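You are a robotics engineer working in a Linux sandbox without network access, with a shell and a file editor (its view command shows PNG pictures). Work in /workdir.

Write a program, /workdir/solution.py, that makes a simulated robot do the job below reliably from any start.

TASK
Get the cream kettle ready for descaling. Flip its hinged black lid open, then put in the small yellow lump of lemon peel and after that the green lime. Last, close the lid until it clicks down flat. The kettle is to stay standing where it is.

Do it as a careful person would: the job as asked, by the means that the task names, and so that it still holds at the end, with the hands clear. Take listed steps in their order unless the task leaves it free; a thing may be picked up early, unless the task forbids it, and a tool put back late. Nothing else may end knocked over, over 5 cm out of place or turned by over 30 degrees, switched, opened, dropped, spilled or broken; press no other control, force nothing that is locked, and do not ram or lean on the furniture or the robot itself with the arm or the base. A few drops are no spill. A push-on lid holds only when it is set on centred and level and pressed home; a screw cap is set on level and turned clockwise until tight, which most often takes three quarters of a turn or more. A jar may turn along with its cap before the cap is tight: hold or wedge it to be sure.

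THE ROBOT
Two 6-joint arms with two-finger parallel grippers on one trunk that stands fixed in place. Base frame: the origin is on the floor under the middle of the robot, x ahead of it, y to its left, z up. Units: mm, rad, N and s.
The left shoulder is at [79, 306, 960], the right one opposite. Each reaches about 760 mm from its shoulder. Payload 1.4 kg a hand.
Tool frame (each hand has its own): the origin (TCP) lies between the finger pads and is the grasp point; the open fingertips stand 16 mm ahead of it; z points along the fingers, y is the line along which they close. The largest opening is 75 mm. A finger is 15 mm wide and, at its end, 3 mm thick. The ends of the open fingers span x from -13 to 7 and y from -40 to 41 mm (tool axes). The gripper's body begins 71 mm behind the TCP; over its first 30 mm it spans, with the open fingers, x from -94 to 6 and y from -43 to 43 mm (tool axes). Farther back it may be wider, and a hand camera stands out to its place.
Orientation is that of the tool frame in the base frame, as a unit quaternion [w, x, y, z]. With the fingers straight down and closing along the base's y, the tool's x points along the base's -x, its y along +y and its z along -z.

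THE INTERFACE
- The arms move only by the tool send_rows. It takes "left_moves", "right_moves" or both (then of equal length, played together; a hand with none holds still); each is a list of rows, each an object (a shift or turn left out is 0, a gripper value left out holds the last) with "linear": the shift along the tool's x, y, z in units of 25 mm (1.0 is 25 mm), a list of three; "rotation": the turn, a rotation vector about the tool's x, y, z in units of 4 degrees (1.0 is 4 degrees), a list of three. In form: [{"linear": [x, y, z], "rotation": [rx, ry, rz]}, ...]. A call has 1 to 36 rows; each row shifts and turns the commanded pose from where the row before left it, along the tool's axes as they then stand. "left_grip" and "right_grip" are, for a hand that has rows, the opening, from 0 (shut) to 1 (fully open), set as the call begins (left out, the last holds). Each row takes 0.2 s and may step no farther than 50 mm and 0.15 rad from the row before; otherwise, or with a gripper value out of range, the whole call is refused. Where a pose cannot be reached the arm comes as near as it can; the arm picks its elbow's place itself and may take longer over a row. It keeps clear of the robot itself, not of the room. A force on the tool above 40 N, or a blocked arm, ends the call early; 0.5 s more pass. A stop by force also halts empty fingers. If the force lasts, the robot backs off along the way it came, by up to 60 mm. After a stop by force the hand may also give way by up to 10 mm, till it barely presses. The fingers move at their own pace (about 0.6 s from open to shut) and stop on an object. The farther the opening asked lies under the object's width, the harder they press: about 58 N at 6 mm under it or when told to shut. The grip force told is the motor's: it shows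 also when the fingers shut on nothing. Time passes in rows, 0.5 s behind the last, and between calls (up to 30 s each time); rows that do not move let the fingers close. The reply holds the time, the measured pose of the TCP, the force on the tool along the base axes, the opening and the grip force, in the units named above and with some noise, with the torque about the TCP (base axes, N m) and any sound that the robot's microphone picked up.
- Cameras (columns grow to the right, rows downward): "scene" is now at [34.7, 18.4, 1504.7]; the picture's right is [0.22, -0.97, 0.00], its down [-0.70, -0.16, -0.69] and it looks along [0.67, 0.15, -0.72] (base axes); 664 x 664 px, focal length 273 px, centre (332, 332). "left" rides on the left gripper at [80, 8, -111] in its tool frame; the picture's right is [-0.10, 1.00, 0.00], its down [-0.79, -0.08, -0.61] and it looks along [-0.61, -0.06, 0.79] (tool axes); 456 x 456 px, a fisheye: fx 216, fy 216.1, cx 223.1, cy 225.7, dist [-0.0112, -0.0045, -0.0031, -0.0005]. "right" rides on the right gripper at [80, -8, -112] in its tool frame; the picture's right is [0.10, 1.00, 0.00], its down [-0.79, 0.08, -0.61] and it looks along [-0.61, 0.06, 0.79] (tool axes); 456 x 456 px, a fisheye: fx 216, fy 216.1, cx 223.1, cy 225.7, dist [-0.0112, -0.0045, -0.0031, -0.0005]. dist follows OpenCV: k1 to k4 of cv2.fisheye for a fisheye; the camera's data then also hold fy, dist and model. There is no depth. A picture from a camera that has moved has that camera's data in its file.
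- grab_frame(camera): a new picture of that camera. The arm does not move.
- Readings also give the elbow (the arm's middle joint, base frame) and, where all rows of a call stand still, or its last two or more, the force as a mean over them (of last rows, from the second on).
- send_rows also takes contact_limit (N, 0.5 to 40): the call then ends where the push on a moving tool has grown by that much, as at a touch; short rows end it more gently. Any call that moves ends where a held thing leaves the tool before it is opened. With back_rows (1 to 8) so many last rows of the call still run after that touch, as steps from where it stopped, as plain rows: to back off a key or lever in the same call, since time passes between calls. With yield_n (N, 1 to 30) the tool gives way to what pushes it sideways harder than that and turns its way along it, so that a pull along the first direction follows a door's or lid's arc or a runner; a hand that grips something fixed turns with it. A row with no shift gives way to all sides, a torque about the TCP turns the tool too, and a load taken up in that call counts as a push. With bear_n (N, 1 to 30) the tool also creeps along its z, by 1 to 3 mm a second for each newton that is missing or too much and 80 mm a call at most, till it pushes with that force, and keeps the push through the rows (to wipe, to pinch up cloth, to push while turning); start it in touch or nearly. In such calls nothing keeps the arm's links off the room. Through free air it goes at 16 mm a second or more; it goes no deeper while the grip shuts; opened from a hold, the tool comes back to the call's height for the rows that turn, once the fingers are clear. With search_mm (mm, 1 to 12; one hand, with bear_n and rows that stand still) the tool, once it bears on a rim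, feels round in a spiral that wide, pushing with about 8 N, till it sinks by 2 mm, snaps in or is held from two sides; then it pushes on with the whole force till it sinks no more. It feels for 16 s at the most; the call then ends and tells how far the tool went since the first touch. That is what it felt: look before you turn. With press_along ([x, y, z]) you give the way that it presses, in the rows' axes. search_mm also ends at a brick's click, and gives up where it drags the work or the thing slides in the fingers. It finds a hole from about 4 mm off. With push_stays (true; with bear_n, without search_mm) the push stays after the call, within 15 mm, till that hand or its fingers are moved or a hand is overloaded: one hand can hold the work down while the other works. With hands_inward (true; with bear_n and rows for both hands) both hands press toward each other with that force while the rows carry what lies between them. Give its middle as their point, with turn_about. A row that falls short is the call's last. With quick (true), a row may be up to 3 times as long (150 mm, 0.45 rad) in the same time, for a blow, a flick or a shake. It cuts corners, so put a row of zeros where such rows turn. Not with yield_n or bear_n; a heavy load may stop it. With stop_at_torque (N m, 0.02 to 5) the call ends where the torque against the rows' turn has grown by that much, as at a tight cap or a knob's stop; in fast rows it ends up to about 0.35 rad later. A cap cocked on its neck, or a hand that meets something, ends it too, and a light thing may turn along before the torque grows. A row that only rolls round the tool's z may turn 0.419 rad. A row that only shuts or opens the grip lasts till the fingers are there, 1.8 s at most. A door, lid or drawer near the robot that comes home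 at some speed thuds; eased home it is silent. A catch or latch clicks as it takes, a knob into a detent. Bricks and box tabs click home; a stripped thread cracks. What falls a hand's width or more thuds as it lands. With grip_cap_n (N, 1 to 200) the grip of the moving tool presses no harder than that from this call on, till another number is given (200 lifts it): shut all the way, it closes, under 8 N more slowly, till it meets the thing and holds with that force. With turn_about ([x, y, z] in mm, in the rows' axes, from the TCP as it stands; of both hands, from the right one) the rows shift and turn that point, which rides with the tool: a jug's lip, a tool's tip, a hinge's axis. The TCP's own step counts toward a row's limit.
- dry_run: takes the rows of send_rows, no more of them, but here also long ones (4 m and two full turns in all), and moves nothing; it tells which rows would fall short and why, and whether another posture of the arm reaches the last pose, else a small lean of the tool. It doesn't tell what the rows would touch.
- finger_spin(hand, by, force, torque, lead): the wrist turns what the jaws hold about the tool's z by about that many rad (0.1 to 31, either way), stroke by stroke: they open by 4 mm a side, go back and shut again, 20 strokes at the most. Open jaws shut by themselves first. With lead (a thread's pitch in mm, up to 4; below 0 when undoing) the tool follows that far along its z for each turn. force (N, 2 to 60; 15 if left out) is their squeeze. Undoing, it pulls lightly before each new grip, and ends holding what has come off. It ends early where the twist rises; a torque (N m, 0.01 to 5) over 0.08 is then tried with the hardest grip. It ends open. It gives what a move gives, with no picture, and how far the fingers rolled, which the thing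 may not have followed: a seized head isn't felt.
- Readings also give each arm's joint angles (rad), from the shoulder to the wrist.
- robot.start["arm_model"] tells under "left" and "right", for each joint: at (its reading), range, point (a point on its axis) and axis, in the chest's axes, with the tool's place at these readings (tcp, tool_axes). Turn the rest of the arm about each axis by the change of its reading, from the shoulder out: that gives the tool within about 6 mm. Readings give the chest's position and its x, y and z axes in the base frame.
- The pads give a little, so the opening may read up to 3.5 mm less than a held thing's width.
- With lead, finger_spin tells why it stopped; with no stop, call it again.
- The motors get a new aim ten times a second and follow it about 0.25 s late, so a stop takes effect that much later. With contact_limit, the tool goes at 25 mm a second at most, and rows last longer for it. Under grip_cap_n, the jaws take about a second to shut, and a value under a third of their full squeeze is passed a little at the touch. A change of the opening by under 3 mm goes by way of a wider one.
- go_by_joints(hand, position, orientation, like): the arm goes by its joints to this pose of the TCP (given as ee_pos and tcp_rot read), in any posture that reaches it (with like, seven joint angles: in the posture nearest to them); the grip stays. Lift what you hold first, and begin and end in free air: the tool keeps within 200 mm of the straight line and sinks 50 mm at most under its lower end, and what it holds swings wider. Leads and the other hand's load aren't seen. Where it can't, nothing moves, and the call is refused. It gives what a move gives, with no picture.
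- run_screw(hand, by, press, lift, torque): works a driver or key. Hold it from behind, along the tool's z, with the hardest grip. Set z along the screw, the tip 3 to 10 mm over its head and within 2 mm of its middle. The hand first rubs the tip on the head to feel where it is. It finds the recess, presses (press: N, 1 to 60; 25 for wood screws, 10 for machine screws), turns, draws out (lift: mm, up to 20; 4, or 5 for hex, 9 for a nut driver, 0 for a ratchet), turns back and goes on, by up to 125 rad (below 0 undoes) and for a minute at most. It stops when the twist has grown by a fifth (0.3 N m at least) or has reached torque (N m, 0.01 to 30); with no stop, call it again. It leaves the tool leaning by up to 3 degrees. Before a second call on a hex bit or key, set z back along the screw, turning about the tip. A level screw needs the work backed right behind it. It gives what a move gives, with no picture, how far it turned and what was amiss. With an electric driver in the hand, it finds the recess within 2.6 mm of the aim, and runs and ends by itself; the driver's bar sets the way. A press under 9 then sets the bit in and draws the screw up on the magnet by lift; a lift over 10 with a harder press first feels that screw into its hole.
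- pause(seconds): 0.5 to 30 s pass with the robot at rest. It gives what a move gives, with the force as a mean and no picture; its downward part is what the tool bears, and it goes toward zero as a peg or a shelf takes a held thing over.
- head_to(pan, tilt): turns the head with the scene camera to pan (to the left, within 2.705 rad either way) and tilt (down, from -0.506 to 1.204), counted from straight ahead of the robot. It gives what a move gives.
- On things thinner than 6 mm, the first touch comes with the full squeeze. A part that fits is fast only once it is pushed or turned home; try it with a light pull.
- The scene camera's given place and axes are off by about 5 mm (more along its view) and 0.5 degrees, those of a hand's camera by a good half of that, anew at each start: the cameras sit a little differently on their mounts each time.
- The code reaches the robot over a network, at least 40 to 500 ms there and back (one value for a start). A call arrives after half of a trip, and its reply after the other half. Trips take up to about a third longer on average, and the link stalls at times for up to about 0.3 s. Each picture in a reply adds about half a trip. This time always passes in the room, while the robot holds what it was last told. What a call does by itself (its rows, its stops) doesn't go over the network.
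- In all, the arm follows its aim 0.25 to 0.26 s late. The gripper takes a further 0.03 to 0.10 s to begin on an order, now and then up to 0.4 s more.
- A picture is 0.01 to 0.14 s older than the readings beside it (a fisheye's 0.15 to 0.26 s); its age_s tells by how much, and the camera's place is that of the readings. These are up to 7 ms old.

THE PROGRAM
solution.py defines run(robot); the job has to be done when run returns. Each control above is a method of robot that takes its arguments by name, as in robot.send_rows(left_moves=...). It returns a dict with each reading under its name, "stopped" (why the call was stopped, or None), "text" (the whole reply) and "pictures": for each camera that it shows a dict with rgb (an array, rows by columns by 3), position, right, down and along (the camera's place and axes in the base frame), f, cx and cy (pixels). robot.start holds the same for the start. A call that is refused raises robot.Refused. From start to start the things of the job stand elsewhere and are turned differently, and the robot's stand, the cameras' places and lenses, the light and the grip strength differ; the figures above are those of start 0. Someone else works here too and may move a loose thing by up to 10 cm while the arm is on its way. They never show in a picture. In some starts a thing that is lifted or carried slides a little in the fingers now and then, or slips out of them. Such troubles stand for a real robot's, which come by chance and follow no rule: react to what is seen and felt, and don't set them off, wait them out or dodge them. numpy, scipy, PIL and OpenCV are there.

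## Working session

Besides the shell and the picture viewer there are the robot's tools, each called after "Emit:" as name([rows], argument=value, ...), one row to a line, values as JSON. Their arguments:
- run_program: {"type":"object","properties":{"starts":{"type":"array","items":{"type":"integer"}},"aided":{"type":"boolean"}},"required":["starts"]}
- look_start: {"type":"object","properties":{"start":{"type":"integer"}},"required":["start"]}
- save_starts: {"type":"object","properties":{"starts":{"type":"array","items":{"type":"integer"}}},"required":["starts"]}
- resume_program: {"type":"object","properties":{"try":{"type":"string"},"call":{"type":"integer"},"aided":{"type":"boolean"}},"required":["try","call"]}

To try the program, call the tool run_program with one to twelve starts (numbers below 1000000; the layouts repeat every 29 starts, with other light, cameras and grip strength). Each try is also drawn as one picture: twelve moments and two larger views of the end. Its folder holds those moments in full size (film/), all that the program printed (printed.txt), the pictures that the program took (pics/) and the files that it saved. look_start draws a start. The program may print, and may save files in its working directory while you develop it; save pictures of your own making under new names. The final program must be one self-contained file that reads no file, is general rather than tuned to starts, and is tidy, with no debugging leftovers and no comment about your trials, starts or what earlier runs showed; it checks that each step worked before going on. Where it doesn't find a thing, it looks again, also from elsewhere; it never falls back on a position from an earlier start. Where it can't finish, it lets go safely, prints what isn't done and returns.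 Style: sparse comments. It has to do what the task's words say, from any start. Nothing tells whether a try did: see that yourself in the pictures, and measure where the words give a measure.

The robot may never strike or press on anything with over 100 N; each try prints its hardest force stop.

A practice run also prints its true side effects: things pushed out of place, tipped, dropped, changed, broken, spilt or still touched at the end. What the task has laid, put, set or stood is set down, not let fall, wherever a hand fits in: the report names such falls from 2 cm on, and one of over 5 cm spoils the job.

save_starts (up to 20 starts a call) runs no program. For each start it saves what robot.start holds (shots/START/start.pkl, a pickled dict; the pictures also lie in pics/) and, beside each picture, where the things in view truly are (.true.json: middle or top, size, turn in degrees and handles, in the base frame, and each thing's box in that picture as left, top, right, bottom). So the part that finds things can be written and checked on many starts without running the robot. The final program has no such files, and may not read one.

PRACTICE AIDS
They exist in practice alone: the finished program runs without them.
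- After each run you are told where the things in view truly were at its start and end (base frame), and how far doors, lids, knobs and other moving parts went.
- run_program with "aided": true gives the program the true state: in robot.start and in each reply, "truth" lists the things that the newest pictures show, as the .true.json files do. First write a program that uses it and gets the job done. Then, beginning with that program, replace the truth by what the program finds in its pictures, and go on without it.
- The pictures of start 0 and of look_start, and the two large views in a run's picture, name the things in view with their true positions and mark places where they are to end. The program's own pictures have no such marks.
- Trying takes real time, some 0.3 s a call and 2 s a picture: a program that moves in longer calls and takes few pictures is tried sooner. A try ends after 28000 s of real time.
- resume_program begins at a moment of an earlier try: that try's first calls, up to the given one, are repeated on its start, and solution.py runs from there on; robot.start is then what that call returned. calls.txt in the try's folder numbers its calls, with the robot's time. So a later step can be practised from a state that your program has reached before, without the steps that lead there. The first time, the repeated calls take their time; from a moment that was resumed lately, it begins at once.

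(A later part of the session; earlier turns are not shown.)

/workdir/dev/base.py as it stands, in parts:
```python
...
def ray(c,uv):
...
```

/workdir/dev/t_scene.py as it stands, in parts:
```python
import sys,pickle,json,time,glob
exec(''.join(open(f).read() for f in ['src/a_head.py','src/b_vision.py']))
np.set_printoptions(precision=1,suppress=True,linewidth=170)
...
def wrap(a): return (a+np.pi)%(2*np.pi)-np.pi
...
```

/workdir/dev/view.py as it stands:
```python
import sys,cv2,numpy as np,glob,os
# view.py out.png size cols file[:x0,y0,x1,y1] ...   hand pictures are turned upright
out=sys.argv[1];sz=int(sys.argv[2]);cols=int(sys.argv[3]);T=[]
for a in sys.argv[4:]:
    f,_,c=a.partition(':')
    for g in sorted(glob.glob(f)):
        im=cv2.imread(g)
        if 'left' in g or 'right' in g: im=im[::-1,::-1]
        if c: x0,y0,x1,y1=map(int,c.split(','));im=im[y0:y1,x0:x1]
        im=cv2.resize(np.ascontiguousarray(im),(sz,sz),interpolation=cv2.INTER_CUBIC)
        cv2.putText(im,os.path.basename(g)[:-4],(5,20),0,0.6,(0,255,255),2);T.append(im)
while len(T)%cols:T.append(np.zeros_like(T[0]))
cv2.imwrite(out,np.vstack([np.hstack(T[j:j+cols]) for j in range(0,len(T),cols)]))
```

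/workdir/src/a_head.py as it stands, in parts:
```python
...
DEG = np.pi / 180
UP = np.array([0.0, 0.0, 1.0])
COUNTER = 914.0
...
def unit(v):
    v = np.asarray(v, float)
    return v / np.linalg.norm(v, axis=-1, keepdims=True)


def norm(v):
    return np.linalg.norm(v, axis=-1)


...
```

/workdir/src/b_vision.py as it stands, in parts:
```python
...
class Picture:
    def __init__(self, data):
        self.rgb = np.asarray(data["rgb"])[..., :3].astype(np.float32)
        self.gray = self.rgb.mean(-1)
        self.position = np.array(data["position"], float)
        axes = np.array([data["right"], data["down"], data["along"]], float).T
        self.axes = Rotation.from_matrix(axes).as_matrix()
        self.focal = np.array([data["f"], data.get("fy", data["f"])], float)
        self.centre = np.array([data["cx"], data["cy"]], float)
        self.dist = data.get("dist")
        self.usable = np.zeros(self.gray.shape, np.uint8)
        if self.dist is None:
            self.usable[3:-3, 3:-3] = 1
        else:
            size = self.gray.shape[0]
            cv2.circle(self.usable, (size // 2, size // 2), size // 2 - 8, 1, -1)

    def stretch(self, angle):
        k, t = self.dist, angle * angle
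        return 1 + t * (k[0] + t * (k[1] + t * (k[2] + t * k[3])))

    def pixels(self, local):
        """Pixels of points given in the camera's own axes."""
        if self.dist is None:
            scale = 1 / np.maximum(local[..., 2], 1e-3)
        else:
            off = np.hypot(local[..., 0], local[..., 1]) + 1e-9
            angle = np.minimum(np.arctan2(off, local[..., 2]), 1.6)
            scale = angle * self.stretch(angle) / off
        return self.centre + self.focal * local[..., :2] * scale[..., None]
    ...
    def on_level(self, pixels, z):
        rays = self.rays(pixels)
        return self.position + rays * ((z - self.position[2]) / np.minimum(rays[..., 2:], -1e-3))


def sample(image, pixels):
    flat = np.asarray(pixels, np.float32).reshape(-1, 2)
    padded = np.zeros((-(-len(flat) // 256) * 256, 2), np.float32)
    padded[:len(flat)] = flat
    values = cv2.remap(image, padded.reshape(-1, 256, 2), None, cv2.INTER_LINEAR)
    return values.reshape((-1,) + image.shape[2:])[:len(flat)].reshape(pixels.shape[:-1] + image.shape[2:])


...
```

View /workdir/dev/v.png

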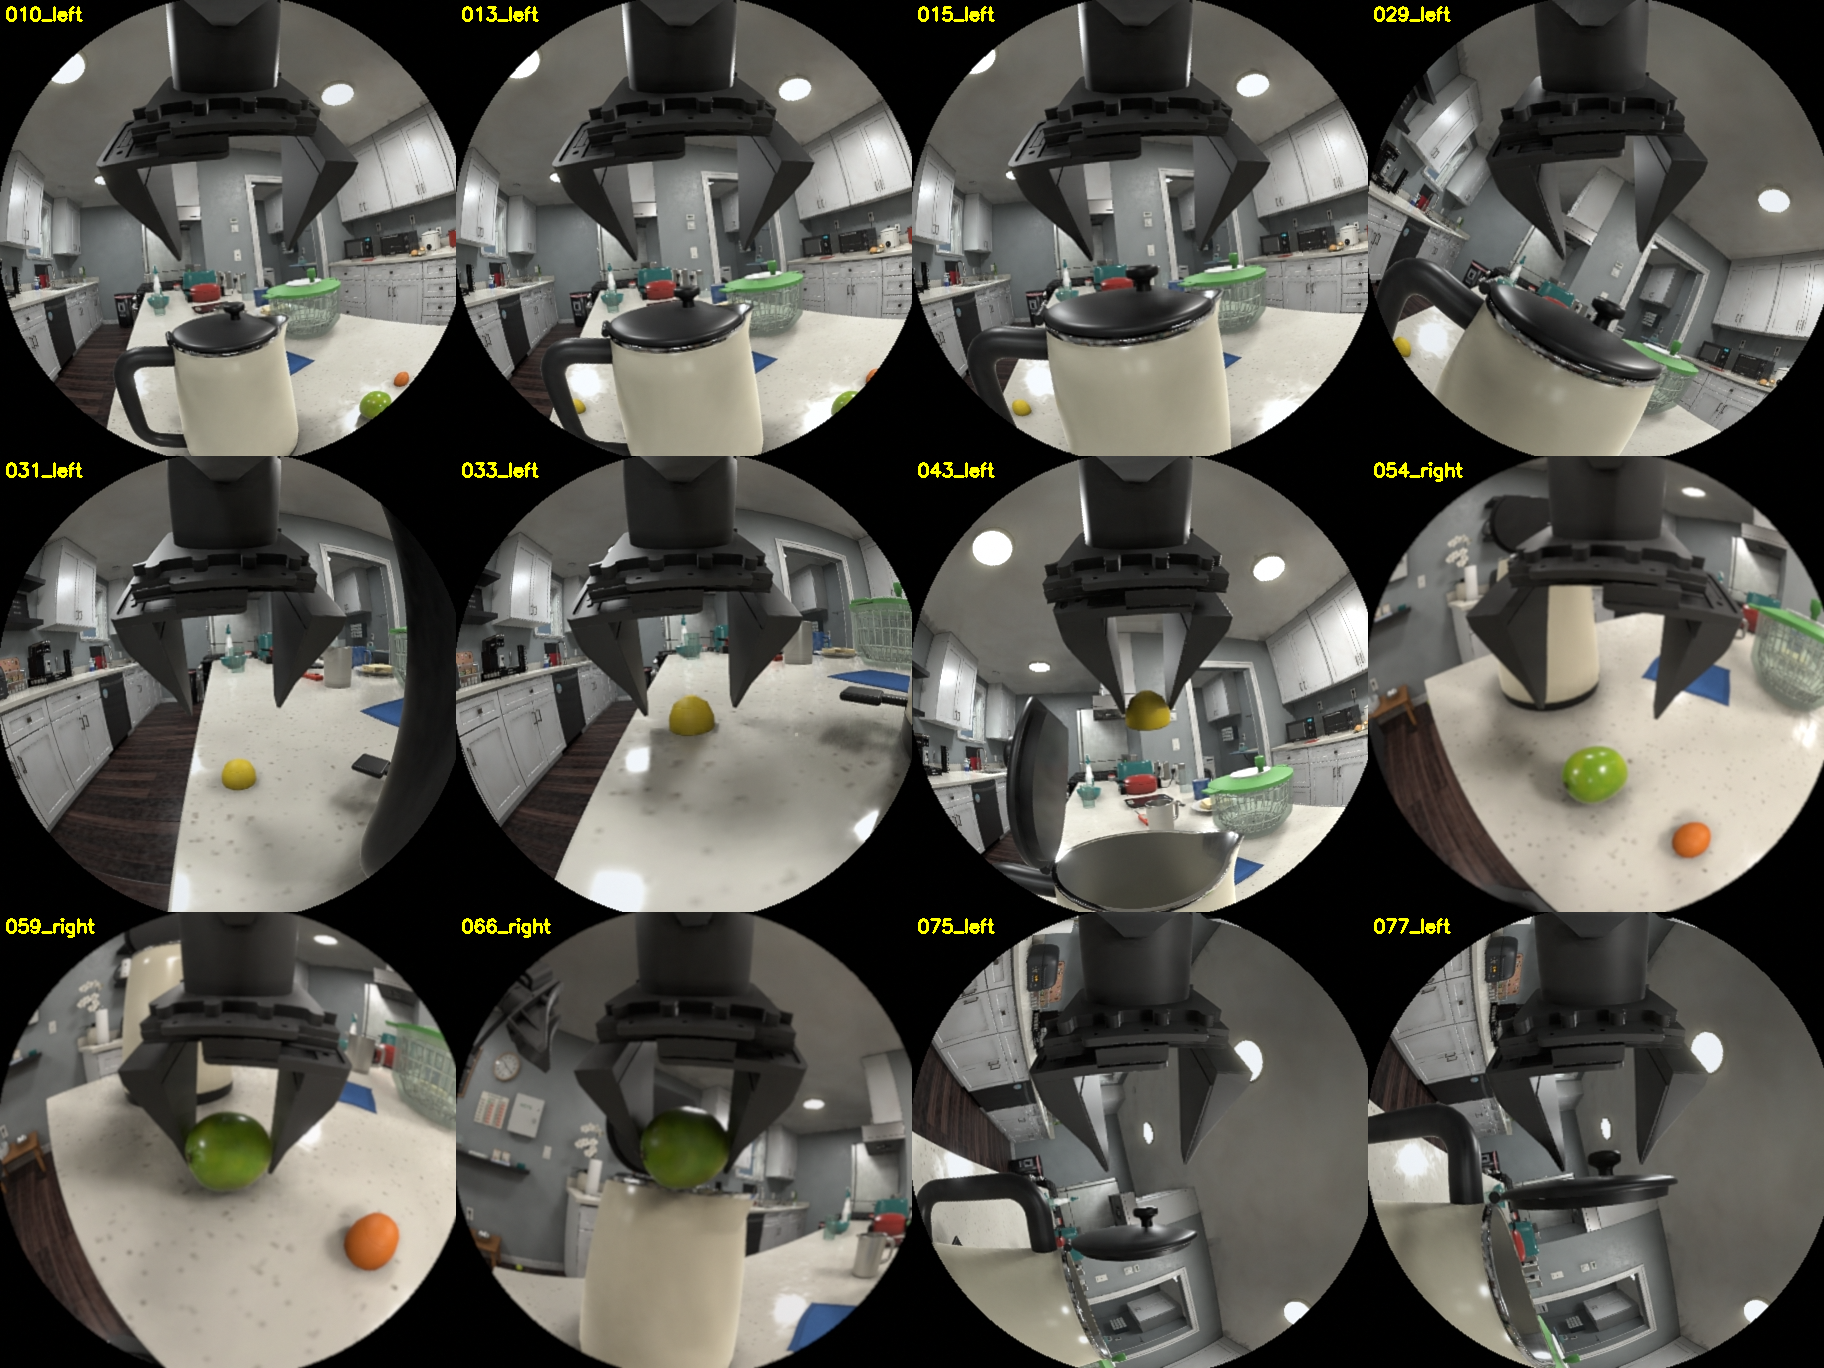

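```bash
cd /workdir; cat > src/b2_things.py <<'EOF'
# ---------------------------------------------------------------- seeing the small things

PEEL, LIME, CARROT = "lemon peel", "lime", "carrot end"
SIZES = {PEEL: (32.0, 32.0, 22.0), LIME: (59.0, 48.0, 46.0), CARROT: (32.0, 32.0, 22.0)}
GREEN_TO_RED = {CARROT: (0.25, 0.66), PEEL: (0.70, 1.06), LIME: (1.08, 2.2)}
SPINNER_TOP = COUNTER + 150


class Thing:
    def __init__(self, name, centre, yaw=0.0):
        self.name, self.size, self.centre, self.yaw = name, np.array(SIZES[name]), np.asarray(centre, float), yaw


class Blob:
    """A patch that has the colour of one of the small things."""

    def __init__(self, picture, name, outline, surround):
        self.name, self.eye, self.size = name, picture.position, SIZES[name]
        rays = picture.rays(outline)
        ahead = unit(rays.mean(0))
        across = unit(np.cross(ahead, UP + [1e-3, 0, 0]))
        plane = np.array([across, np.cross(ahead, across)])
        m = cv2.moments((1000 * rays @ plane.T / (rays @ ahead)[:, None]).astype(np.float32))
        area = max(m["m00"], 1e-6)
        squares, ways = np.linalg.eigh(np.array([[m["mu20"], m["mu11"]], [m["mu11"], m["mu02"]]]) / area)
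        minor, major = np.maximum(np.sqrt(np.abs(squares)) / 500, 1e-4)
        self.ray = unit(ahead + np.array([m["m10"], m["m01"]]) / area / 1000 @ plane)
        self.slimness = major / minor
        self.distance = (23.5 / np.sin(np.arctan(minor))) if name == LIME else (16 / np.sin(np.arctan(major)))
        lengthwise = np.cross(np.cross(ways[:, 1] @ plane, self.ray), UP)
        self.yaw = np.arctan2(lengthwise[1], lengthwise[0])
        self.whole = sample(picture.usable, surround).min() > 0 and self.slimness < 1.45
        self.on_light = np.mean(sample(picture.gray, surround) > 0.4 * picture.white)

    def by_size(self):
        return self.eye + self.ray * self.distance

    def on_counter(self):
        return self.eye + self.ray * (COUNTER + self.size[2] / 2 - self.eye[2]) / min(self.ray[2], -1e-3)


def find_blobs(picture):
    red, green, blue = np.moveaxis(cv2.GaussianBlur(picture.balanced, (0, 0), 0.6), -1, 0)
    bright = np.maximum(red, green)
    chroma = bright - blue
    vivid = (chroma > 0.55 * bright) & (chroma > 14) & (np.minimum(red, green) - blue > 0.15 * bright)
    ratio = green / (red + 1)
    blobs = []
    for name, (low, high) in GREEN_TO_RED.items():
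        core = (vivid & (ratio > low) & (ratio < high)).astype(np.uint8)
        count, labels, stats, _ = cv2.connectedComponentsWithStats(cv2.morphologyEx(core, cv2.MORPH_CLOSE, np.ones((3, 3))))
        for label in np.flatnonzero(stats[1:, 4] >= 10) + 1:
            x, y, w, h, _ = stats[label]
            corner = np.maximum([x - 6, y - 6], 0)
            window = np.s_[corner[1]:y + h + 6, corner[0]:x + w + 6]
            # The edge is where the colour has fallen to half, found at four times the picture's grain.
            near = cv2.dilate((labels[window] == label).astype(np.uint8), np.ones((5, 5)))
            over = (chroma[window] - 0.5 * cv2.dilate(chroma[window], np.ones((7, 7))) - 4) * near - (1.0 - near)
            fine = cv2.resize(over.astype(np.float32), None, fx=4, fy=4, interpolation=cv2.INTER_LINEAR) > 0
            contours, _ = cv2.findContours(fine.astype(np.uint8), cv2.RETR_EXTERNAL, cv2.CHAIN_APPROX_SIMPLE)
            if not contours:
                continue
            hull = cv2.convexHull(max(contours, key=cv2.contourArea))
            if len(hull) < 6 or stats[label, 4] < 0.3 * cv2.contourArea(hull) / 16:
                continue
            outline = corner + (hull[:, 0] - 1.5) / 4
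            blobs.append(Blob(picture, name, outline, outline + 3.5 * unit(outline - outline.mean(0))))
    return blobs


def find_things(picture):
    """The small things that lie on the counter, by name."""
    best = {}
    for blob in find_blobs(picture):
        centre = blob.on_counter()
        scale = np.log(norm(centre - blob.eye) / blob.distance)
        doubt = abs(scale) + 0.3 * (1 - blob.on_light)
        plausible = -0.75 < scale < 0.4 and blob.on_light > 0.45 and blob.slimness < 3
        if plausible and 230 < centre[0] < 1000 and abs(centre[1]) < 650 and doubt < best.get(blob.name, [9])[0]:
            best[blob.name] = doubt, Thing(blob.name, centre, blob.yaw)
    return {name: thing for name, (_, thing) in best.items()}


def find_posts(picture):
    """The salad spinner, known by its green lid, as a post (x, y, radius, top) to keep clear of."""
    red, green, blue = np.moveaxis(picture.balanced, -1, 0)
    lid = ((green > 1.3 * red) & (green > 1.3 * blue) & (green > 50) & (blue > 0.55 * red)).astype(np.uint8)
    contours, _ = cv2.findContours(cv2.morphologyEx(lid, cv2.MORPH_OPEN, np.ones((3, 3))), cv2.RETR_EXTERNAL, cv2.CHAIN_APPROX_SIMPLE)
    posts = []
    for contour in contours:
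        (x, y), radius = cv2.minEnclosingCircle(picture.on_level(contour[:, 0], SPINNER_TOP - 10)[:, :2].astype(np.float32))
        if 70 < radius < 220:
            posts.append((x, y, radius, SPINNER_TOP + 40))
    return posts
EOF
python3 - <<'EOF'
import re
s=open('src/b_vision.py').read()
s=s.replace("""            cv2.circle(self.usable, (size // 2, size // 2), size // 2 - 8, 1, -1)
""","""            cv2.circle(self.usable, (size // 2, size // 2), size // 2 - 8, 1, -1)
        pale = self.rgb[(self.rgb.min(-1) > 0.7 * self.rgb.max(-1)) & (self.gray > np.percentile(self.gray, 60))]
        cast = np.median(pale / pale.mean(-1, keepdims=True), 0) if len(pale) > 500 else np.ones(3)
        self.balanced = (self.rgb / cast).astype(np.float32)
        self.white = np.percentile(self.gray, 90)

    def hide(self, centres, radii):
        \"\"\"Marks what lies behind these balls as not to be used.\"\"\"
        local = (centres - self.position) @ self.axes
        for pixel, place, radius in zip(self.pixels(local), local, radii):
            if place[2] > 0.3 * norm(place) and norm(place) > 1.5 * radius:
                size = 1.15 * self.focal[0] * radius / (place[2] if self.dist is None else norm(place))
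                cv2.circle(self.usable, tuple(int(v) for v in pixel), int(size + 2), 0, -1)
""")
open('src/b_vision.py','w').write(s)
EOF
cat > dev/t_things.py <<'EOF'
exec(open('dev/t_scene.py').read().split("if __name__")[0]);exec(open('src/b2_things.py').read())
E={n:[] for n in SIZES}
for i in range(29):
    s=pickle.load(open(f'shots/{i}/start.pkl','rb'));T={t['name']:t for t in json.load(open(f'shots/{i}/pics/000_scene.true.json'))['things']}
    t0=time.time();pic=Picture(s['pictures']['scene']);F=find_things(pic);o=f'{i} '
    for n in SIZES:
        if n in F and n in T:
            e=F[n].centre-T[n]['centre'];E[n].append(e)
            o+=f'{n[:5]} {e[:2]} '+(f"yaw {wrap(2*(F[n].yaw-T[n]['yaw']*DEG))/2/DEG:.0f} " if n==LIME else '')
        else: o+=f'{n[:5]} found={F[n].centre if n in F else None} true={T[n]["centre"] if n in T else None} '
    print(o,np.round(find_posts(pic)),round(time.time()-t0,2))
for n in E: print(n,np.mean(E[n],0),np.std(E[n],0))
EOF
python3 dev/t_things.py
```

```text
0 lemon [-11.    6.4] lime [-10.    7.8] yaw -4 carro [-11.6   9.6]  [[ 871. -223.  143. 1104.]] 0.14
1 lemon [-5.   0.5] lime [1.4 4.5] yaw 5 carro [2.3 5.6]  [[ 887. -225.  142. 1104.]] 0.1
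2 lemon [ 1.2 -0.1] lime [ 2.9 -1.4] yaw 3 carro [-0.1 -1.7]  [[ 896. -235.  147. 1104.]] 0.1
3 lemon [4.  6.3] lime [ 9.7 -0.1] yaw -1 carro [1.1 2.7]  [[ 901. -233.  147. 1104.]] 0.09
4 lemon [-2.   4.8] lime [ 2.3 -4.6] yaw 6 carro [-3.9 -2.7]  [[ 903. -291.  149. 1104.]] 0.09
5 lemon [-2.6 -5.1] lime [-3.3 -5.8] yaw -12 carro found=None true=[350.0, -370.0, 925.0]  [[ 835. -291.  144. 1104.]
 [5751. 2072.  146. 1104.]] 0.09
6 lemon [-4.6 -1.2] lime [2.8 2.4] yaw -27 carro [0.2 0.4]  [[ 887. -177.  143. 1104.]] 0.09
7 lemon [-1.2  1.1] lime [ 6.  -1.6] yaw -15 carro [ 1.8 -1. ]  [[1000. -222.  134. 1104.]] 0.09
8 lemon [-12.7  -1.2] lime [-14.3   9.3] yaw 67 carro [-15.8  10.1]  [[ 956. -222.  140. 1104.]] 0.09
9 lemon [-15.6  -1.5] lime [-9.3  2.4] yaw 8 carro [-9.9  3.6]  [[ 823. -178.  145. 1104.]] 0.09
10 lemon [ 4.5 -2.5] lime [14.3 -5.9] yaw -27 carro found=None true=None  [[1004. -240.  145. 1104.]] 0.09
11 lemon [-6.7 -4.6] lime [-2.6 -1.3] yaw -11 carro [-5.8 -0.6]  [[ 966. -233.  142. 1104.]] 0.09
12 lemon [-7.5  1.2] lime [-2.4  0.4] yaw 11 carro found=None true=[377.0, -380.0, 925.0]  [[ 879. -281.  144. 1104.]] 0.09
13 lemon [-1.9  7.8] lime [3.6 8.2] yaw -9 carro [0.3 9.2]  [[ 885. -170.  142. 1104.]] 0.1
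14 lemon [-9.8  0.6] lime [-10.5  -1.4] yaw 3 carro [-12.5   0.8]  [[ 823. -234.  144. 1104.]] 0.08
15 lemon [-6.  -7.3] lime [  5.6 -12.8] yaw 7 carro [-0.7 -9.2]  [[1047. -281.  133. 1104.]] 0.08
16 lemon [ 6.9 -3.8] lime [ 8.  -4.4] yaw 2 carro [ 4.5 -3.3]  [[ 941. -292.  146. 1104.]] 0.11
17 lemon found=None true=[583.0, 158.0, 925.0] lime [11.4  2.7] yaw 2 carro [9.5 0.8]  [[ 854. -230.  145. 1104.]] 0.09
18 lemon found=None true=[786.0, 255.0, 925.0] lime [-12.7  -0.1] yaw 3 carro [-12.4   1.8]  [[ 963. -129.  142. 1104.]] 0.1
19 lemon [-0.6 -2.5] lime [ 7.1 -4.5] yaw 10 carro [ 2.  -2.9]  [[ 898. -237.  147. 1104.]] 0.11
20 lemon [  2.6 -10.2] lime [  5.5 -12. ] yaw 10 carro [ 1.4 -7. ]  [[ 891. -295.  144. 1104.]] 0.11
21 lemon [-8.3 -0.1] lime [-1.7 -2.6] yaw -3 carro [-6.  -1.2]  [[ 880. -233.  144. 1104.]] 0.1
22 lemon [8.7 0.4] lime [17.9 -9.9] yaw -6 carro found=None true=[610.0, -375.0, 925.0]  [[1059. -403.  149. 1104.]] 0.11
23 lemon [8.7 6.7] lime [10.2  3.8] yaw -1 carro [5.7 5.8]  [[1043. -165.  132. 1104.]] 0.11
24 lemon [4.9 4.3] lime [7.3 1.3] yaw -0 carro [2.9 1.6]  [[ 903.  -41.  142. 1104.]] 0.09
25 lemon [-8.   3.9] lime [-4.   2.2] yaw 9 carro [-5.1  4.1]  [[ 872. -281.  144. 1104.]
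 [6323. 2337.  165. 1104.]] 0.1
26 lemon [-2.4 -3.7] lime [3.1 1.7] yaw -2 carro [2.6 1.7]  [[ 894. -231.  146. 1104.]] 0.1
27 lemon [-19.2  -1.4] lime [-5.9  2.5] yaw 9 carro [-7.1  0.6]  [[ 591. -580.   87. 1104.]
 [ 725. -432.  138. 1104.]] 0.1
28 lemon [ 4.2 -0.6] lime [ 7.6 -6.5] yaw 8 carro [ 1.2 -2.8]  [[1008. -129.  140. 1104.]] 0.1
lemon peel [-2.9 -0.1  0. ] [7.1 4.3 0. ]
lime [ 1.7 -0.9  0. ] [8.  5.4 0. ]
carrot end [-2.2  1.   0. ] [6.4 4.6 0. ]
```

```bash
cd /workdir; python3 dev/view.py dev/v.png 600 3 shots/17/pics/000_scene.png:100,150,560,610 shots/5/pics/000_scene.png:100,150,560,610 shots/27/pics/000_scene.png:160,100,660,600
```

```text
(no output)
```

View /workdir/dev/v.png

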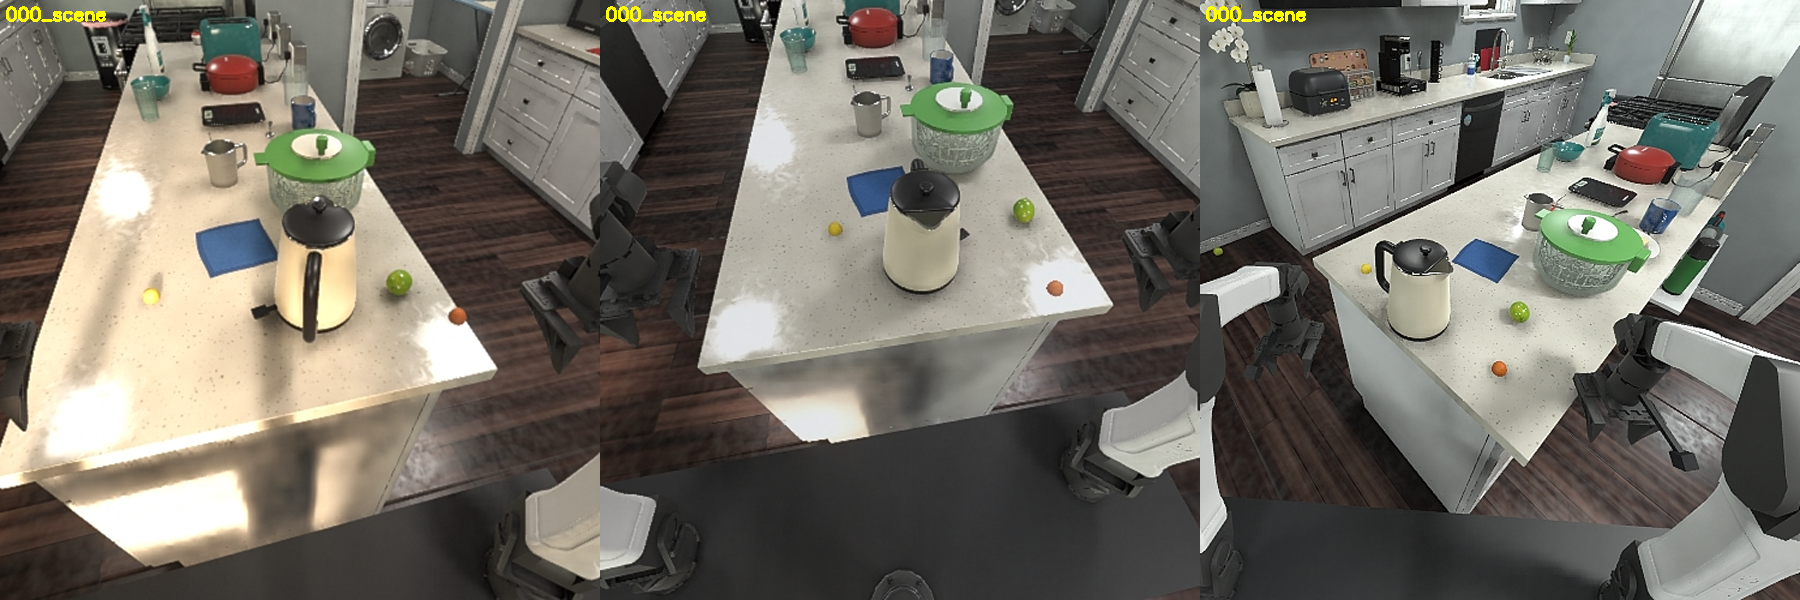

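Emit:
save_starts(starts=[1000,1001,1002,1003,1004,1005,1006,1007,1008,1009,1010,1011,1012,1013,1014,1015,1016,1017,1018,1019])

```text
shots/1000: start.pkl, pics/000_scene.true.json, pics/000_right.true.json, pics/000_left.true.json
shots/1001: start.pkl, pics/000_scene.true.json, pics/000_right.true.json, pics/000_left.true.json
shots/1002: start.pkl, pics/000_scene.true.json, pics/000_right.true.json, pics/000_left.true.json
shots/1003: start.pkl, pics/000_scene.true.json, pics/000_right.true.json, pics/000_left.true.json
shots/1004: start.pkl, pics/000_scene.true.json, pics/000_right.true.json, pics/000_left.true.json
shots/1005: start.pkl, pics/000_scene.true.json, pics/000_right.true.json, pics/000_left.true.json
shots/1006: start.pkl, pics/000_scene.true.json, pics/000_right.true.json, pics/000_left.true.json
shots/1007: start.pkl, pics/000_scene.true.json, pics/000_right.true.json, pics/000_left.true.json
shots/1008: start.pkl, pics/000_scene.true.json, pics/000_right.true.json, pics/000_left.true.json
shots/1009: start.pkl, pics/000_scene.true.json, pics/000_right.true.json, pics/000_left.true.json
shots/1010: start.pkl, pics/000_scene.true.json, pics/000_right.true.json, pics/000_left.true.json
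shots/1011: start.pkl, pics/000_scene.true.json, pics/000_right.true.json, pics/000_left.true.json
shots/1012: start.pkl, pics/000_scene.true.json, pics/000_right.true.json, pics/000_left.true.json
shots/1013: start.pkl, pics/000_scene.true.json, pics/000_right.true.json, pics/000_left.true.json
shots/1014: start.pkl, pics/000_scene.true.json, pics/000_right.true.json, pics/000_left.true.json
shots/1015: start.pkl, pics/000_scene.true.json, pics/000_right.true.json, pics/000_left.true.json
shots/1016: start.pkl, pics/000_scene.true.json, pics/000_right.true.json, pics/000_left.true.json
shots/1017: start.pkl, pics/000_scene.true.json, pics/000_right.true.json, pics/000_left.true.json
shots/1018: start.pkl, pics/000_scene.true.json, pics/000_right.true.json, pics/000_left.true.json
shots/1019: start.pkl, pics/000_scene.true.json, pics/000_right.true.json, pics/000_left.true.json
```

Emit:
save_starts(starts=[1020,1021,1022,1023,1024,1025,1026,1027,1028,1029,1030,1031,1032,1033,1034,1035,1036,1037,1038,1039])

```text
shots/1020: start.pkl, pics/000_scene.true.json, pics/000_right.true.json, pics/000_left.true.json
shots/1021: start.pkl, pics/000_scene.true.json, pics/000_right.true.json, pics/000_left.true.json
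shots/1022: start.pkl, pics/000_scene.true.json, pics/000_right.true.json, pics/000_left.true.json
shots/1023: start.pkl, pics/000_scene.true.json, pics/000_right.true.json, pics/000_left.true.json
shots/1024: start.pkl, pics/000_scene.true.json, pics/000_right.true.json, pics/000_left.true.json
shots/1025: start.pkl, pics/000_scene.true.json, pics/000_right.true.json, pics/000_left.true.json
shots/1026: start.pkl, pics/000_scene.true.json, pics/000_right.true.json, pics/000_left.true.json
shots/1027: start.pkl, pics/000_scene.true.json, pics/000_right.true.json, pics/000_left.true.json
shots/1028: start.pkl, pics/000_scene.true.json, pics/000_right.true.json, pics/000_left.true.json
shots/1029: start.pkl, pics/000_scene.true.json, pics/000_right.true.json, pics/000_left.true.json
shots/1030: start.pkl, pics/000_scene.true.json, pics/000_right.true.json, pics/000_left.true.json
shots/1031: start.pkl, pics/000_scene.true.json, pics/000_right.true.json, pics/000_left.true.json
shots/1032: start.pkl, pics/000_scene.true.json, pics/000_right.true.json, pics/000_left.true.json
shots/1033: start.pkl, pics/000_scene.true.json, pics/000_right.true.json, pics/000_left.true.json
shots/1034: start.pkl, pics/000_scene.true.json, pics/000_right.true.json, pics/000_left.true.json
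shots/1035: start.pkl, pics/000_scene.true.json, pics/000_right.true.json, pics/000_left.true.json
shots/1036: start.pkl, pics/000_scene.true.json, pics/000_right.true.json, pics/000_left.true.json
shots/1037: start.pkl, pics/000_scene.true.json, pics/000_right.true.json, pics/000_left.true.json
shots/1038: start.pkl, pics/000_scene.true.json, pics/000_right.true.json, pics/000_left.true.json
shots/1039: start.pkl, pics/000_scene.true.json, pics/000_right.true.json, pics/000_left.true.json
```

Emit:
save_starts(starts=[1040,1041,1042,1043,1044,1045,1046,1047,1048,1049,1050,1051,1052,1053,1054,1055,1056,1057,1058,1059])

```text
shots/1040: start.pkl, pics/000_scene.true.json, pics/000_right.true.json, pics/000_left.true.json
shots/1041: start.pkl, pics/000_scene.true.json, pics/000_right.true.json, pics/000_left.true.json
shots/1042: start.pkl, pics/000_scene.true.json, pics/000_right.true.json, pics/000_left.true.json
shots/1043: start.pkl, pics/000_scene.true.json, pics/000_right.true.json, pics/000_left.true.json
shots/1044: start.pkl, pics/000_scene.true.json, pics/000_right.true.json, pics/000_left.true.json
shots/1045: start.pkl, pics/000_scene.true.json, pics/000_right.true.json, pics/000_left.true.json
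shots/1046: start.pkl, pics/000_scene.true.json, pics/000_right.true.json, pics/000_left.true.json
shots/1047: start.pkl, pics/000_scene.true.json, pics/000_right.true.json, pics/000_left.true.json
shots/1048: start.pkl, pics/000_scene.true.json, pics/000_right.true.json, pics/000_left.true.json
shots/1049: start.pkl, pics/000_scene.true.json, pics/000_right.true.json, pics/000_left.true.json
shots/1050: start.pkl, pics/000_scene.true.json, pics/000_right.true.json, pics/000_left.true.json
shots/1051: start.pkl, pics/000_scene.true.json, pics/000_right.true.json, pics/000_left.true.json
shots/1052: start.pkl, pics/000_scene.true.json, pics/000_right.true.json, pics/000_left.true.json
shots/1053: start.pkl, pics/000_scene.true.json, pics/000_right.true.json, pics/000_left.true.json
shots/1054: start.pkl, pics/000_scene.true.json, pics/000_right.true.json, pics/000_left.true.json
shots/1055: start.pkl, pics/000_scene.true.json, pics/000_right.true.json, pics/000_left.true.json
shots/1056: start.pkl, pics/000_scene.true.json, pics/000_right.true.json, pics/000_left.true.json
shots/1057: start.pkl, pics/000_scene.true.json, pics/000_right.true.json, pics/000_left.true.json
shots/1058: start.pkl, pics/000_scene.true.json, pics/000_right.true.json, pics/000_left.true.json
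shots/1059: start.pkl, pics/000_scene.true.json, pics/000_right.true.json, pics/000_left.true.json
```

Emit:
save_starts(starts=[1060,1061,1062,1063,1064,1065,1066,1067,1068,1069,1070,1071,1072,1073,1074,1075,1076,1077,1078,1079])

```text
shots/1060: start.pkl, pics/000_scene.true.json, pics/000_right.true.json, pics/000_left.true.json
shots/1061: start.pkl, pics/000_scene.true.json, pics/000_right.true.json, pics/000_left.true.json
shots/1062: start.pkl, pics/000_scene.true.json, pics/000_right.true.json, pics/000_left.true.json
shots/1063: start.pkl, pics/000_scene.true.json, pics/000_right.true.json, pics/000_left.true.json
shots/1064: start.pkl, pics/000_scene.true.json, pics/000_right.true.json, pics/000_left.true.json
shots/1065: start.pkl, pics/000_scene.true.json, pics/000_right.true.json, pics/000_left.true.json
shots/1066: start.pkl, pics/000_scene.true.json, pics/000_right.true.json, pics/000_left.true.json
shots/1067: start.pkl, pics/000_scene.true.json, pics/000_right.true.json, pics/000_left.true.json
shots/1068: start.pkl, pics/000_scene.true.json, pics/000_right.true.json, pics/000_left.true.json
shots/1069: start.pkl, pics/000_scene.true.json, pics/000_right.true.json, pics/000_left.true.json
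shots/1070: start.pkl, pics/000_scene.true.json, pics/000_right.true.json, pics/000_left.true.json
shots/1071: start.pkl, pics/000_scene.true.json, pics/000_right.true.json, pics/000_left.true.json
shots/1072: start.pkl, pics/000_scene.true.json, pics/000_right.true.json, pics/000_left.true.json
shots/1073: start.pkl, pics/000_scene.true.json, pics/000_right.true.json, pics/000_left.true.json
shots/1074: start.pkl, pics/000_scene.true.json, pics/000_right.true.json, pics/000_left.true.json
shots/1075: start.pkl, pics/000_scene.true.json, pics/000_right.true.json, pics/000_left.true.json
shots/1076: start.pkl, pics/000_scene.true.json, pics/000_right.true.json, pics/000_left.true.json
shots/1077: start.pkl, pics/000_scene.true.json, pics/000_right.true.json, pics/000_left.true.json
shots/1078: start.pkl, pics/000_scene.true.json, pics/000_right.true.json, pics/000_left.true.json
shots/1079: start.pkl, pics/000_scene.true.json, pics/000_right.true.json, pics/000_left.true.json
```

```bash
cd /workdir
cat > dev/crops.py <<'EOF'
import sys,pickle,json,os,cv2,numpy as np
S=sorted(int(x) for x in os.listdir('shots'))
rows=[];cells=[]
for i in S:
    im=cv2.imread(f'shots/{i}/pics/000_scene.png');T={t['name']:t for t in json.load(open(f'shots/{i}/pics/000_scene.true.json'))['things']}
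    c=[]
    for n in ('lemon peel','lime','carrot end'):
        if n in T and 'box' in T[n]:
            b=T[n]['box'];x,y=int((b[0]+b[2])/2),int((b[1]+b[3])/2)
            c.append(cv2.resize(im[y-14:y+14,x-14:x+14],(56,56),interpolation=cv2.INTER_CUBIC))
        else: c.append(np.zeros((56,56,3),np.uint8))
    c=np.hstack(c);cv2.putText(c,str(i),(2,10),0,0.4,(255,0,0),1);cells.append(c)
while len(cells)%10: cells.append(cells[0]*0)
cv2.imwrite('dev/v.png',np.vstack([np.hstack(cells[j:j+10]) for j in range(0,len(cells),10)]))
EOF
python3 dev/crops.py
python3 - <<'EOF'
import json,os
for i in range(1000,1080,9):
    T={t['name']:t for t in json.load(open(f'/workdir/shots/{i}/pics/000_scene.true.json'))['things']}
    U={t['name']:t for t in json.load(open(f'/workdir/shots/{i%29}/pics/000_scene.true.json'))['things']}
    print(i,i%29,[ (T[n]['centre'],U[n]['centre']) for n in('kettle','lime')])
EOF
```

```text
1000 14 [([435.0, 51.0, 1012.0], [435.0, 51.0, 1012.0]), ([530.0, -216.0, 937.0], [530.0, -216.0, 937.0])]
1009 23 [([573.0, 47.0, 1012.0], [573.0, 47.0, 1012.0]), ([754.0, -273.0, 937.0], [754.0, -273.0, 937.0])]
1018 3 [([412.0, -89.0, 1012.0], [412.0, -89.0, 1012.0]), ([646.0, -239.0, 937.0], [646.0, -239.0, 937.0])]
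1027 12 [([515.0, -70.0, 1012.0], [515.0, -70.0, 1012.0]), ([558.0, -239.0, 937.0], [558.0, -239.0, 937.0])]
1036 21 [([469.0, 39.0, 1012.0], [469.0, 39.0, 1012.0]), ([657.0, -236.0, 937.0], [657.0, -236.0, 937.0])]
1045 1 [([557.0, -55.0, 1012.0], [557.0, -55.0, 1012.0]), ([660.0, -266.0, 937.0], [660.0, -266.0, 937.0])]
1054 10 [([552.0, -35.0, 1012.0], [552.0, -35.0, 1012.0]), ([756.0, -221.0, 937.0], [756.0, -221.0, 937.0])]
1063 19 [([479.0, 5.0, 1012.0], [479.0, 5.0, 1012.0]), ([612.0, -195.0, 937.0], [612.0, -195.0, 937.0])]
1072 28 [([566.0, -20.0, 1012.0], [566.0, -20.0, 1012.0]), ([695.0, -249.0, 937.0], [695.0, -249.0, 937.0])]
```

View /workdir/dev/v.png

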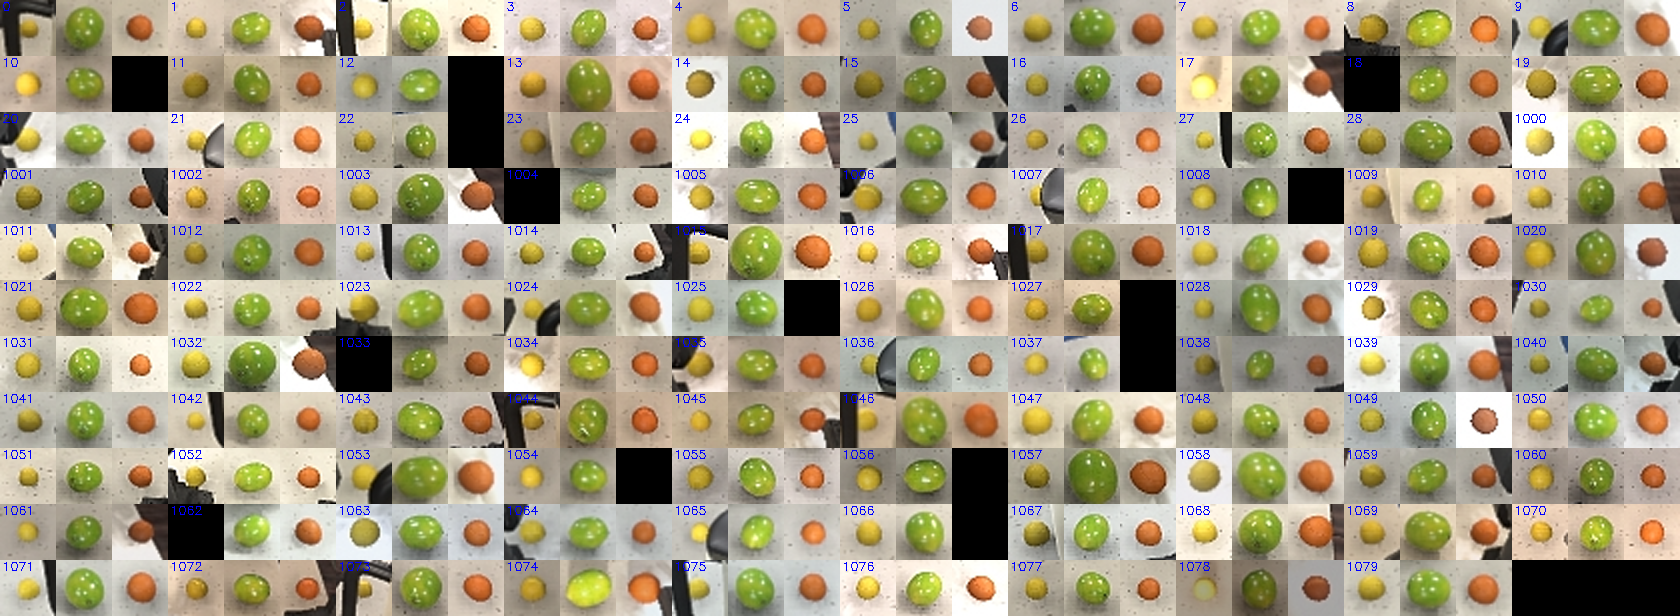

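```bash
cd /workdir; cat > dev/t_col.py <<'EOF'
exec(open('dev/t_scene.py').read().split("if __name__")[0]);exec(open('src/b2_things.py').read())
import os
D={n:[] for n in SIZES}
for i in sorted(int(x) for x in os.listdir('shots')):
    s=pickle.load(open(f'shots/{i}/start.pkl','rb'));T={t['name']:t for t in json.load(open(f'shots/{i}/pics/000_scene.true.json'))['things']}
    pic=Picture(s['pictures']['scene'])
    for n in SIZES:
        if n in T and 'box' in T[n]:
            b=T[n]['box'];c=np.array([(b[0]+b[2])/2,(b[1]+b[3])/2]);r=min(b[2]-b[0],b[3]-b[1])*0.22
            a=np.arange(12)*np.pi/6;o=np.stack([np.cos(a),np.sin(a)],-1)
            v=np.median(sample(pic.balanced,c+r*o),0);raw=np.median(sample(pic.rgb,c+r*o),0);w=np.median(sample(pic.rgb,c+4*r*o),0);l=raw/w*w.mean()
            f=lambda v:[v[1]/v[0],(max(v[:2])-v[2])/max(v[:2]),(v[1]-v[2])/(v[0]-v[2])]
            D[n].append([i,*f(v),*f(l),*raw])
np.set_printoptions(precision=2)
for n in D:
    A=np.array(D[n]);print(n)
    for k,nm in enumerate(['G/R','sat','hue','lG/R','lsat','lhue']):
        o=np.argsort(A[:,k+1]);print('  ',nm,[(int(A[j,0]),round(A[j,k+1],2)) for j in o[:4]],round(np.median(A[:,k+1]),2),[(int(A[j,0]),round(A[j,k+1],2)) for j in o[-4:]])
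EOF
python3 dev/t_col.py | sed 's/np.float64//g'; python3 dev/view.py dev/v.png 600 3 shots/1078/pics/000_scene.png:100,150,560,610 shots/1074/pics/000_scene.png:100,150,560,610 shots/1038/pics/000_scene.png:100,150,560,610
```

```text
lemon peel
   G/R [(14, (0.81)), (8, (0.81)), (1050, (0.82)), (1072, (0.82))] 0.87 [(1061, (0.9)), (24, (0.92)), (17, (1.03)), (1078, (1.03))]
   sat [(1078, (0.31)), (17, (0.39)), (1058, (0.58)), (1000, (0.58))] 0.72 [(1023, (0.76)), (1072, (0.77)), (1020, (0.78)), (8, (0.78))]
   hue [(14, (0.72)), (1050, (0.75)), (8, (0.76)), (1072, (0.76))] 0.82 [(1061, (0.85)), (24, (0.89)), (17, (1.09)), (1078, (1.12))]
   lG/R [(14, (0.81)), (1029, (0.85)), (8, (0.85)), (1023, (0.87))] 0.89 [(24, (0.93)), (1046, (0.94)), (1078, (1.08)), (17, (1.1))]
   lsat [(1078, (0.26)), (17, (0.34)), (1000, (0.59)), (1058, (0.6))] 0.7 [(1077, (0.74)), (1023, (0.75)), (1020, (0.75)), (8, (0.75))]
   lhue [(14, (0.73)), (1029, (0.78)), (1058, (0.8)), (8, (0.8))] 0.85 [(24, (0.89)), (1046, (0.9)), (17, (1.37)), (1078, (1.42))]
lime
   G/R [(1072, (1.04)), (1006, (1.06)), (1074, (1.08)), (1078, (1.1))] 1.18 [(1050, (1.28)), (6, (1.28)), (1051, (1.29)), (1079, (1.3))]
   sat [(1042, (0.62)), (1048, (0.63)), (1037, (0.63)), (1011, (0.63))] 0.69 [(1051, (0.73)), (1057, (0.73)), (8, (0.73)), (1033, (0.73))]
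   hue [(1072, (1.06)), (1006, (1.09)), (1074, (1.12)), (8, (1.15))] 1.28 [(6, (1.45)), (1051, (1.46)), (1050, (1.47)), (1079, (1.49))]
   lG/R [(1006, (1.12)), (1074, (1.13)), (1048, (1.13)), (1072, (1.14))] 1.21 [(7, (1.3)), (1061, (1.3)), (1079, (1.32)), (1051, (1.32))]
   lsat [(1042, (0.59)), (1048, (0.61)), (1011, (0.62)), (1037, (0.62))] 0.68 [(1051, (0.71)), (1028, (0.71)), (8, (0.71)), (1057, (0.72))]
   lhue [(1006, (1.18)), (1074, (1.21)), (1072, (1.21)), (1019, (1.22))] 1.35 [(7, (1.51)), (1061, (1.52)), (1051, (1.53)), (1079, (1.56))]
carrot end
   G/R [(1072, (0.49)), (1006, (0.51)), (28, (0.51)), (14, (0.52))] 0.55 [(26, (0.6)), (1070, (0.61)), (1049, (0.62)), (5, (0.67))]
   sat [(5, (0.5)), (1049, (0.56)), (1020, (0.57)), (1032, (0.61))] 0.73 [(1033, (0.77)), (14, (0.78)), (1072, (0.79)), (1006, (0.83))]
   hue [(1020, (0.27)), (1032, (0.32)), (1049, (0.32)), (1078, (0.33))] 0.39 [(1065, (0.43)), (1074, (0.43)), (26, (0.43)), (1070, (0.45))]
   lG/R [(28, (0.53)), (2, (0.54)), (1072, (0.54)), (1006, (0.54))] 0.56 [(1074, (0.62)), (1070, (0.62)), (1049, (0.65)), (5, (0.66))]
   lsat [(1049, (0.53)), (5, (0.53)), (1020, (0.6)), (1032, (0.6))] 0.71 [(1033, (0.75)), (14, (0.75)), (1017, (0.75)), (1006, (0.8))]
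   lhue [(1020, (0.28)), (1078, (0.33)), (1032, (0.33)), (1049, (0.33))] 0.39 [(26, (0.44)), (1074, (0.44)), (8, (0.45)), (1070, (0.45))]
```

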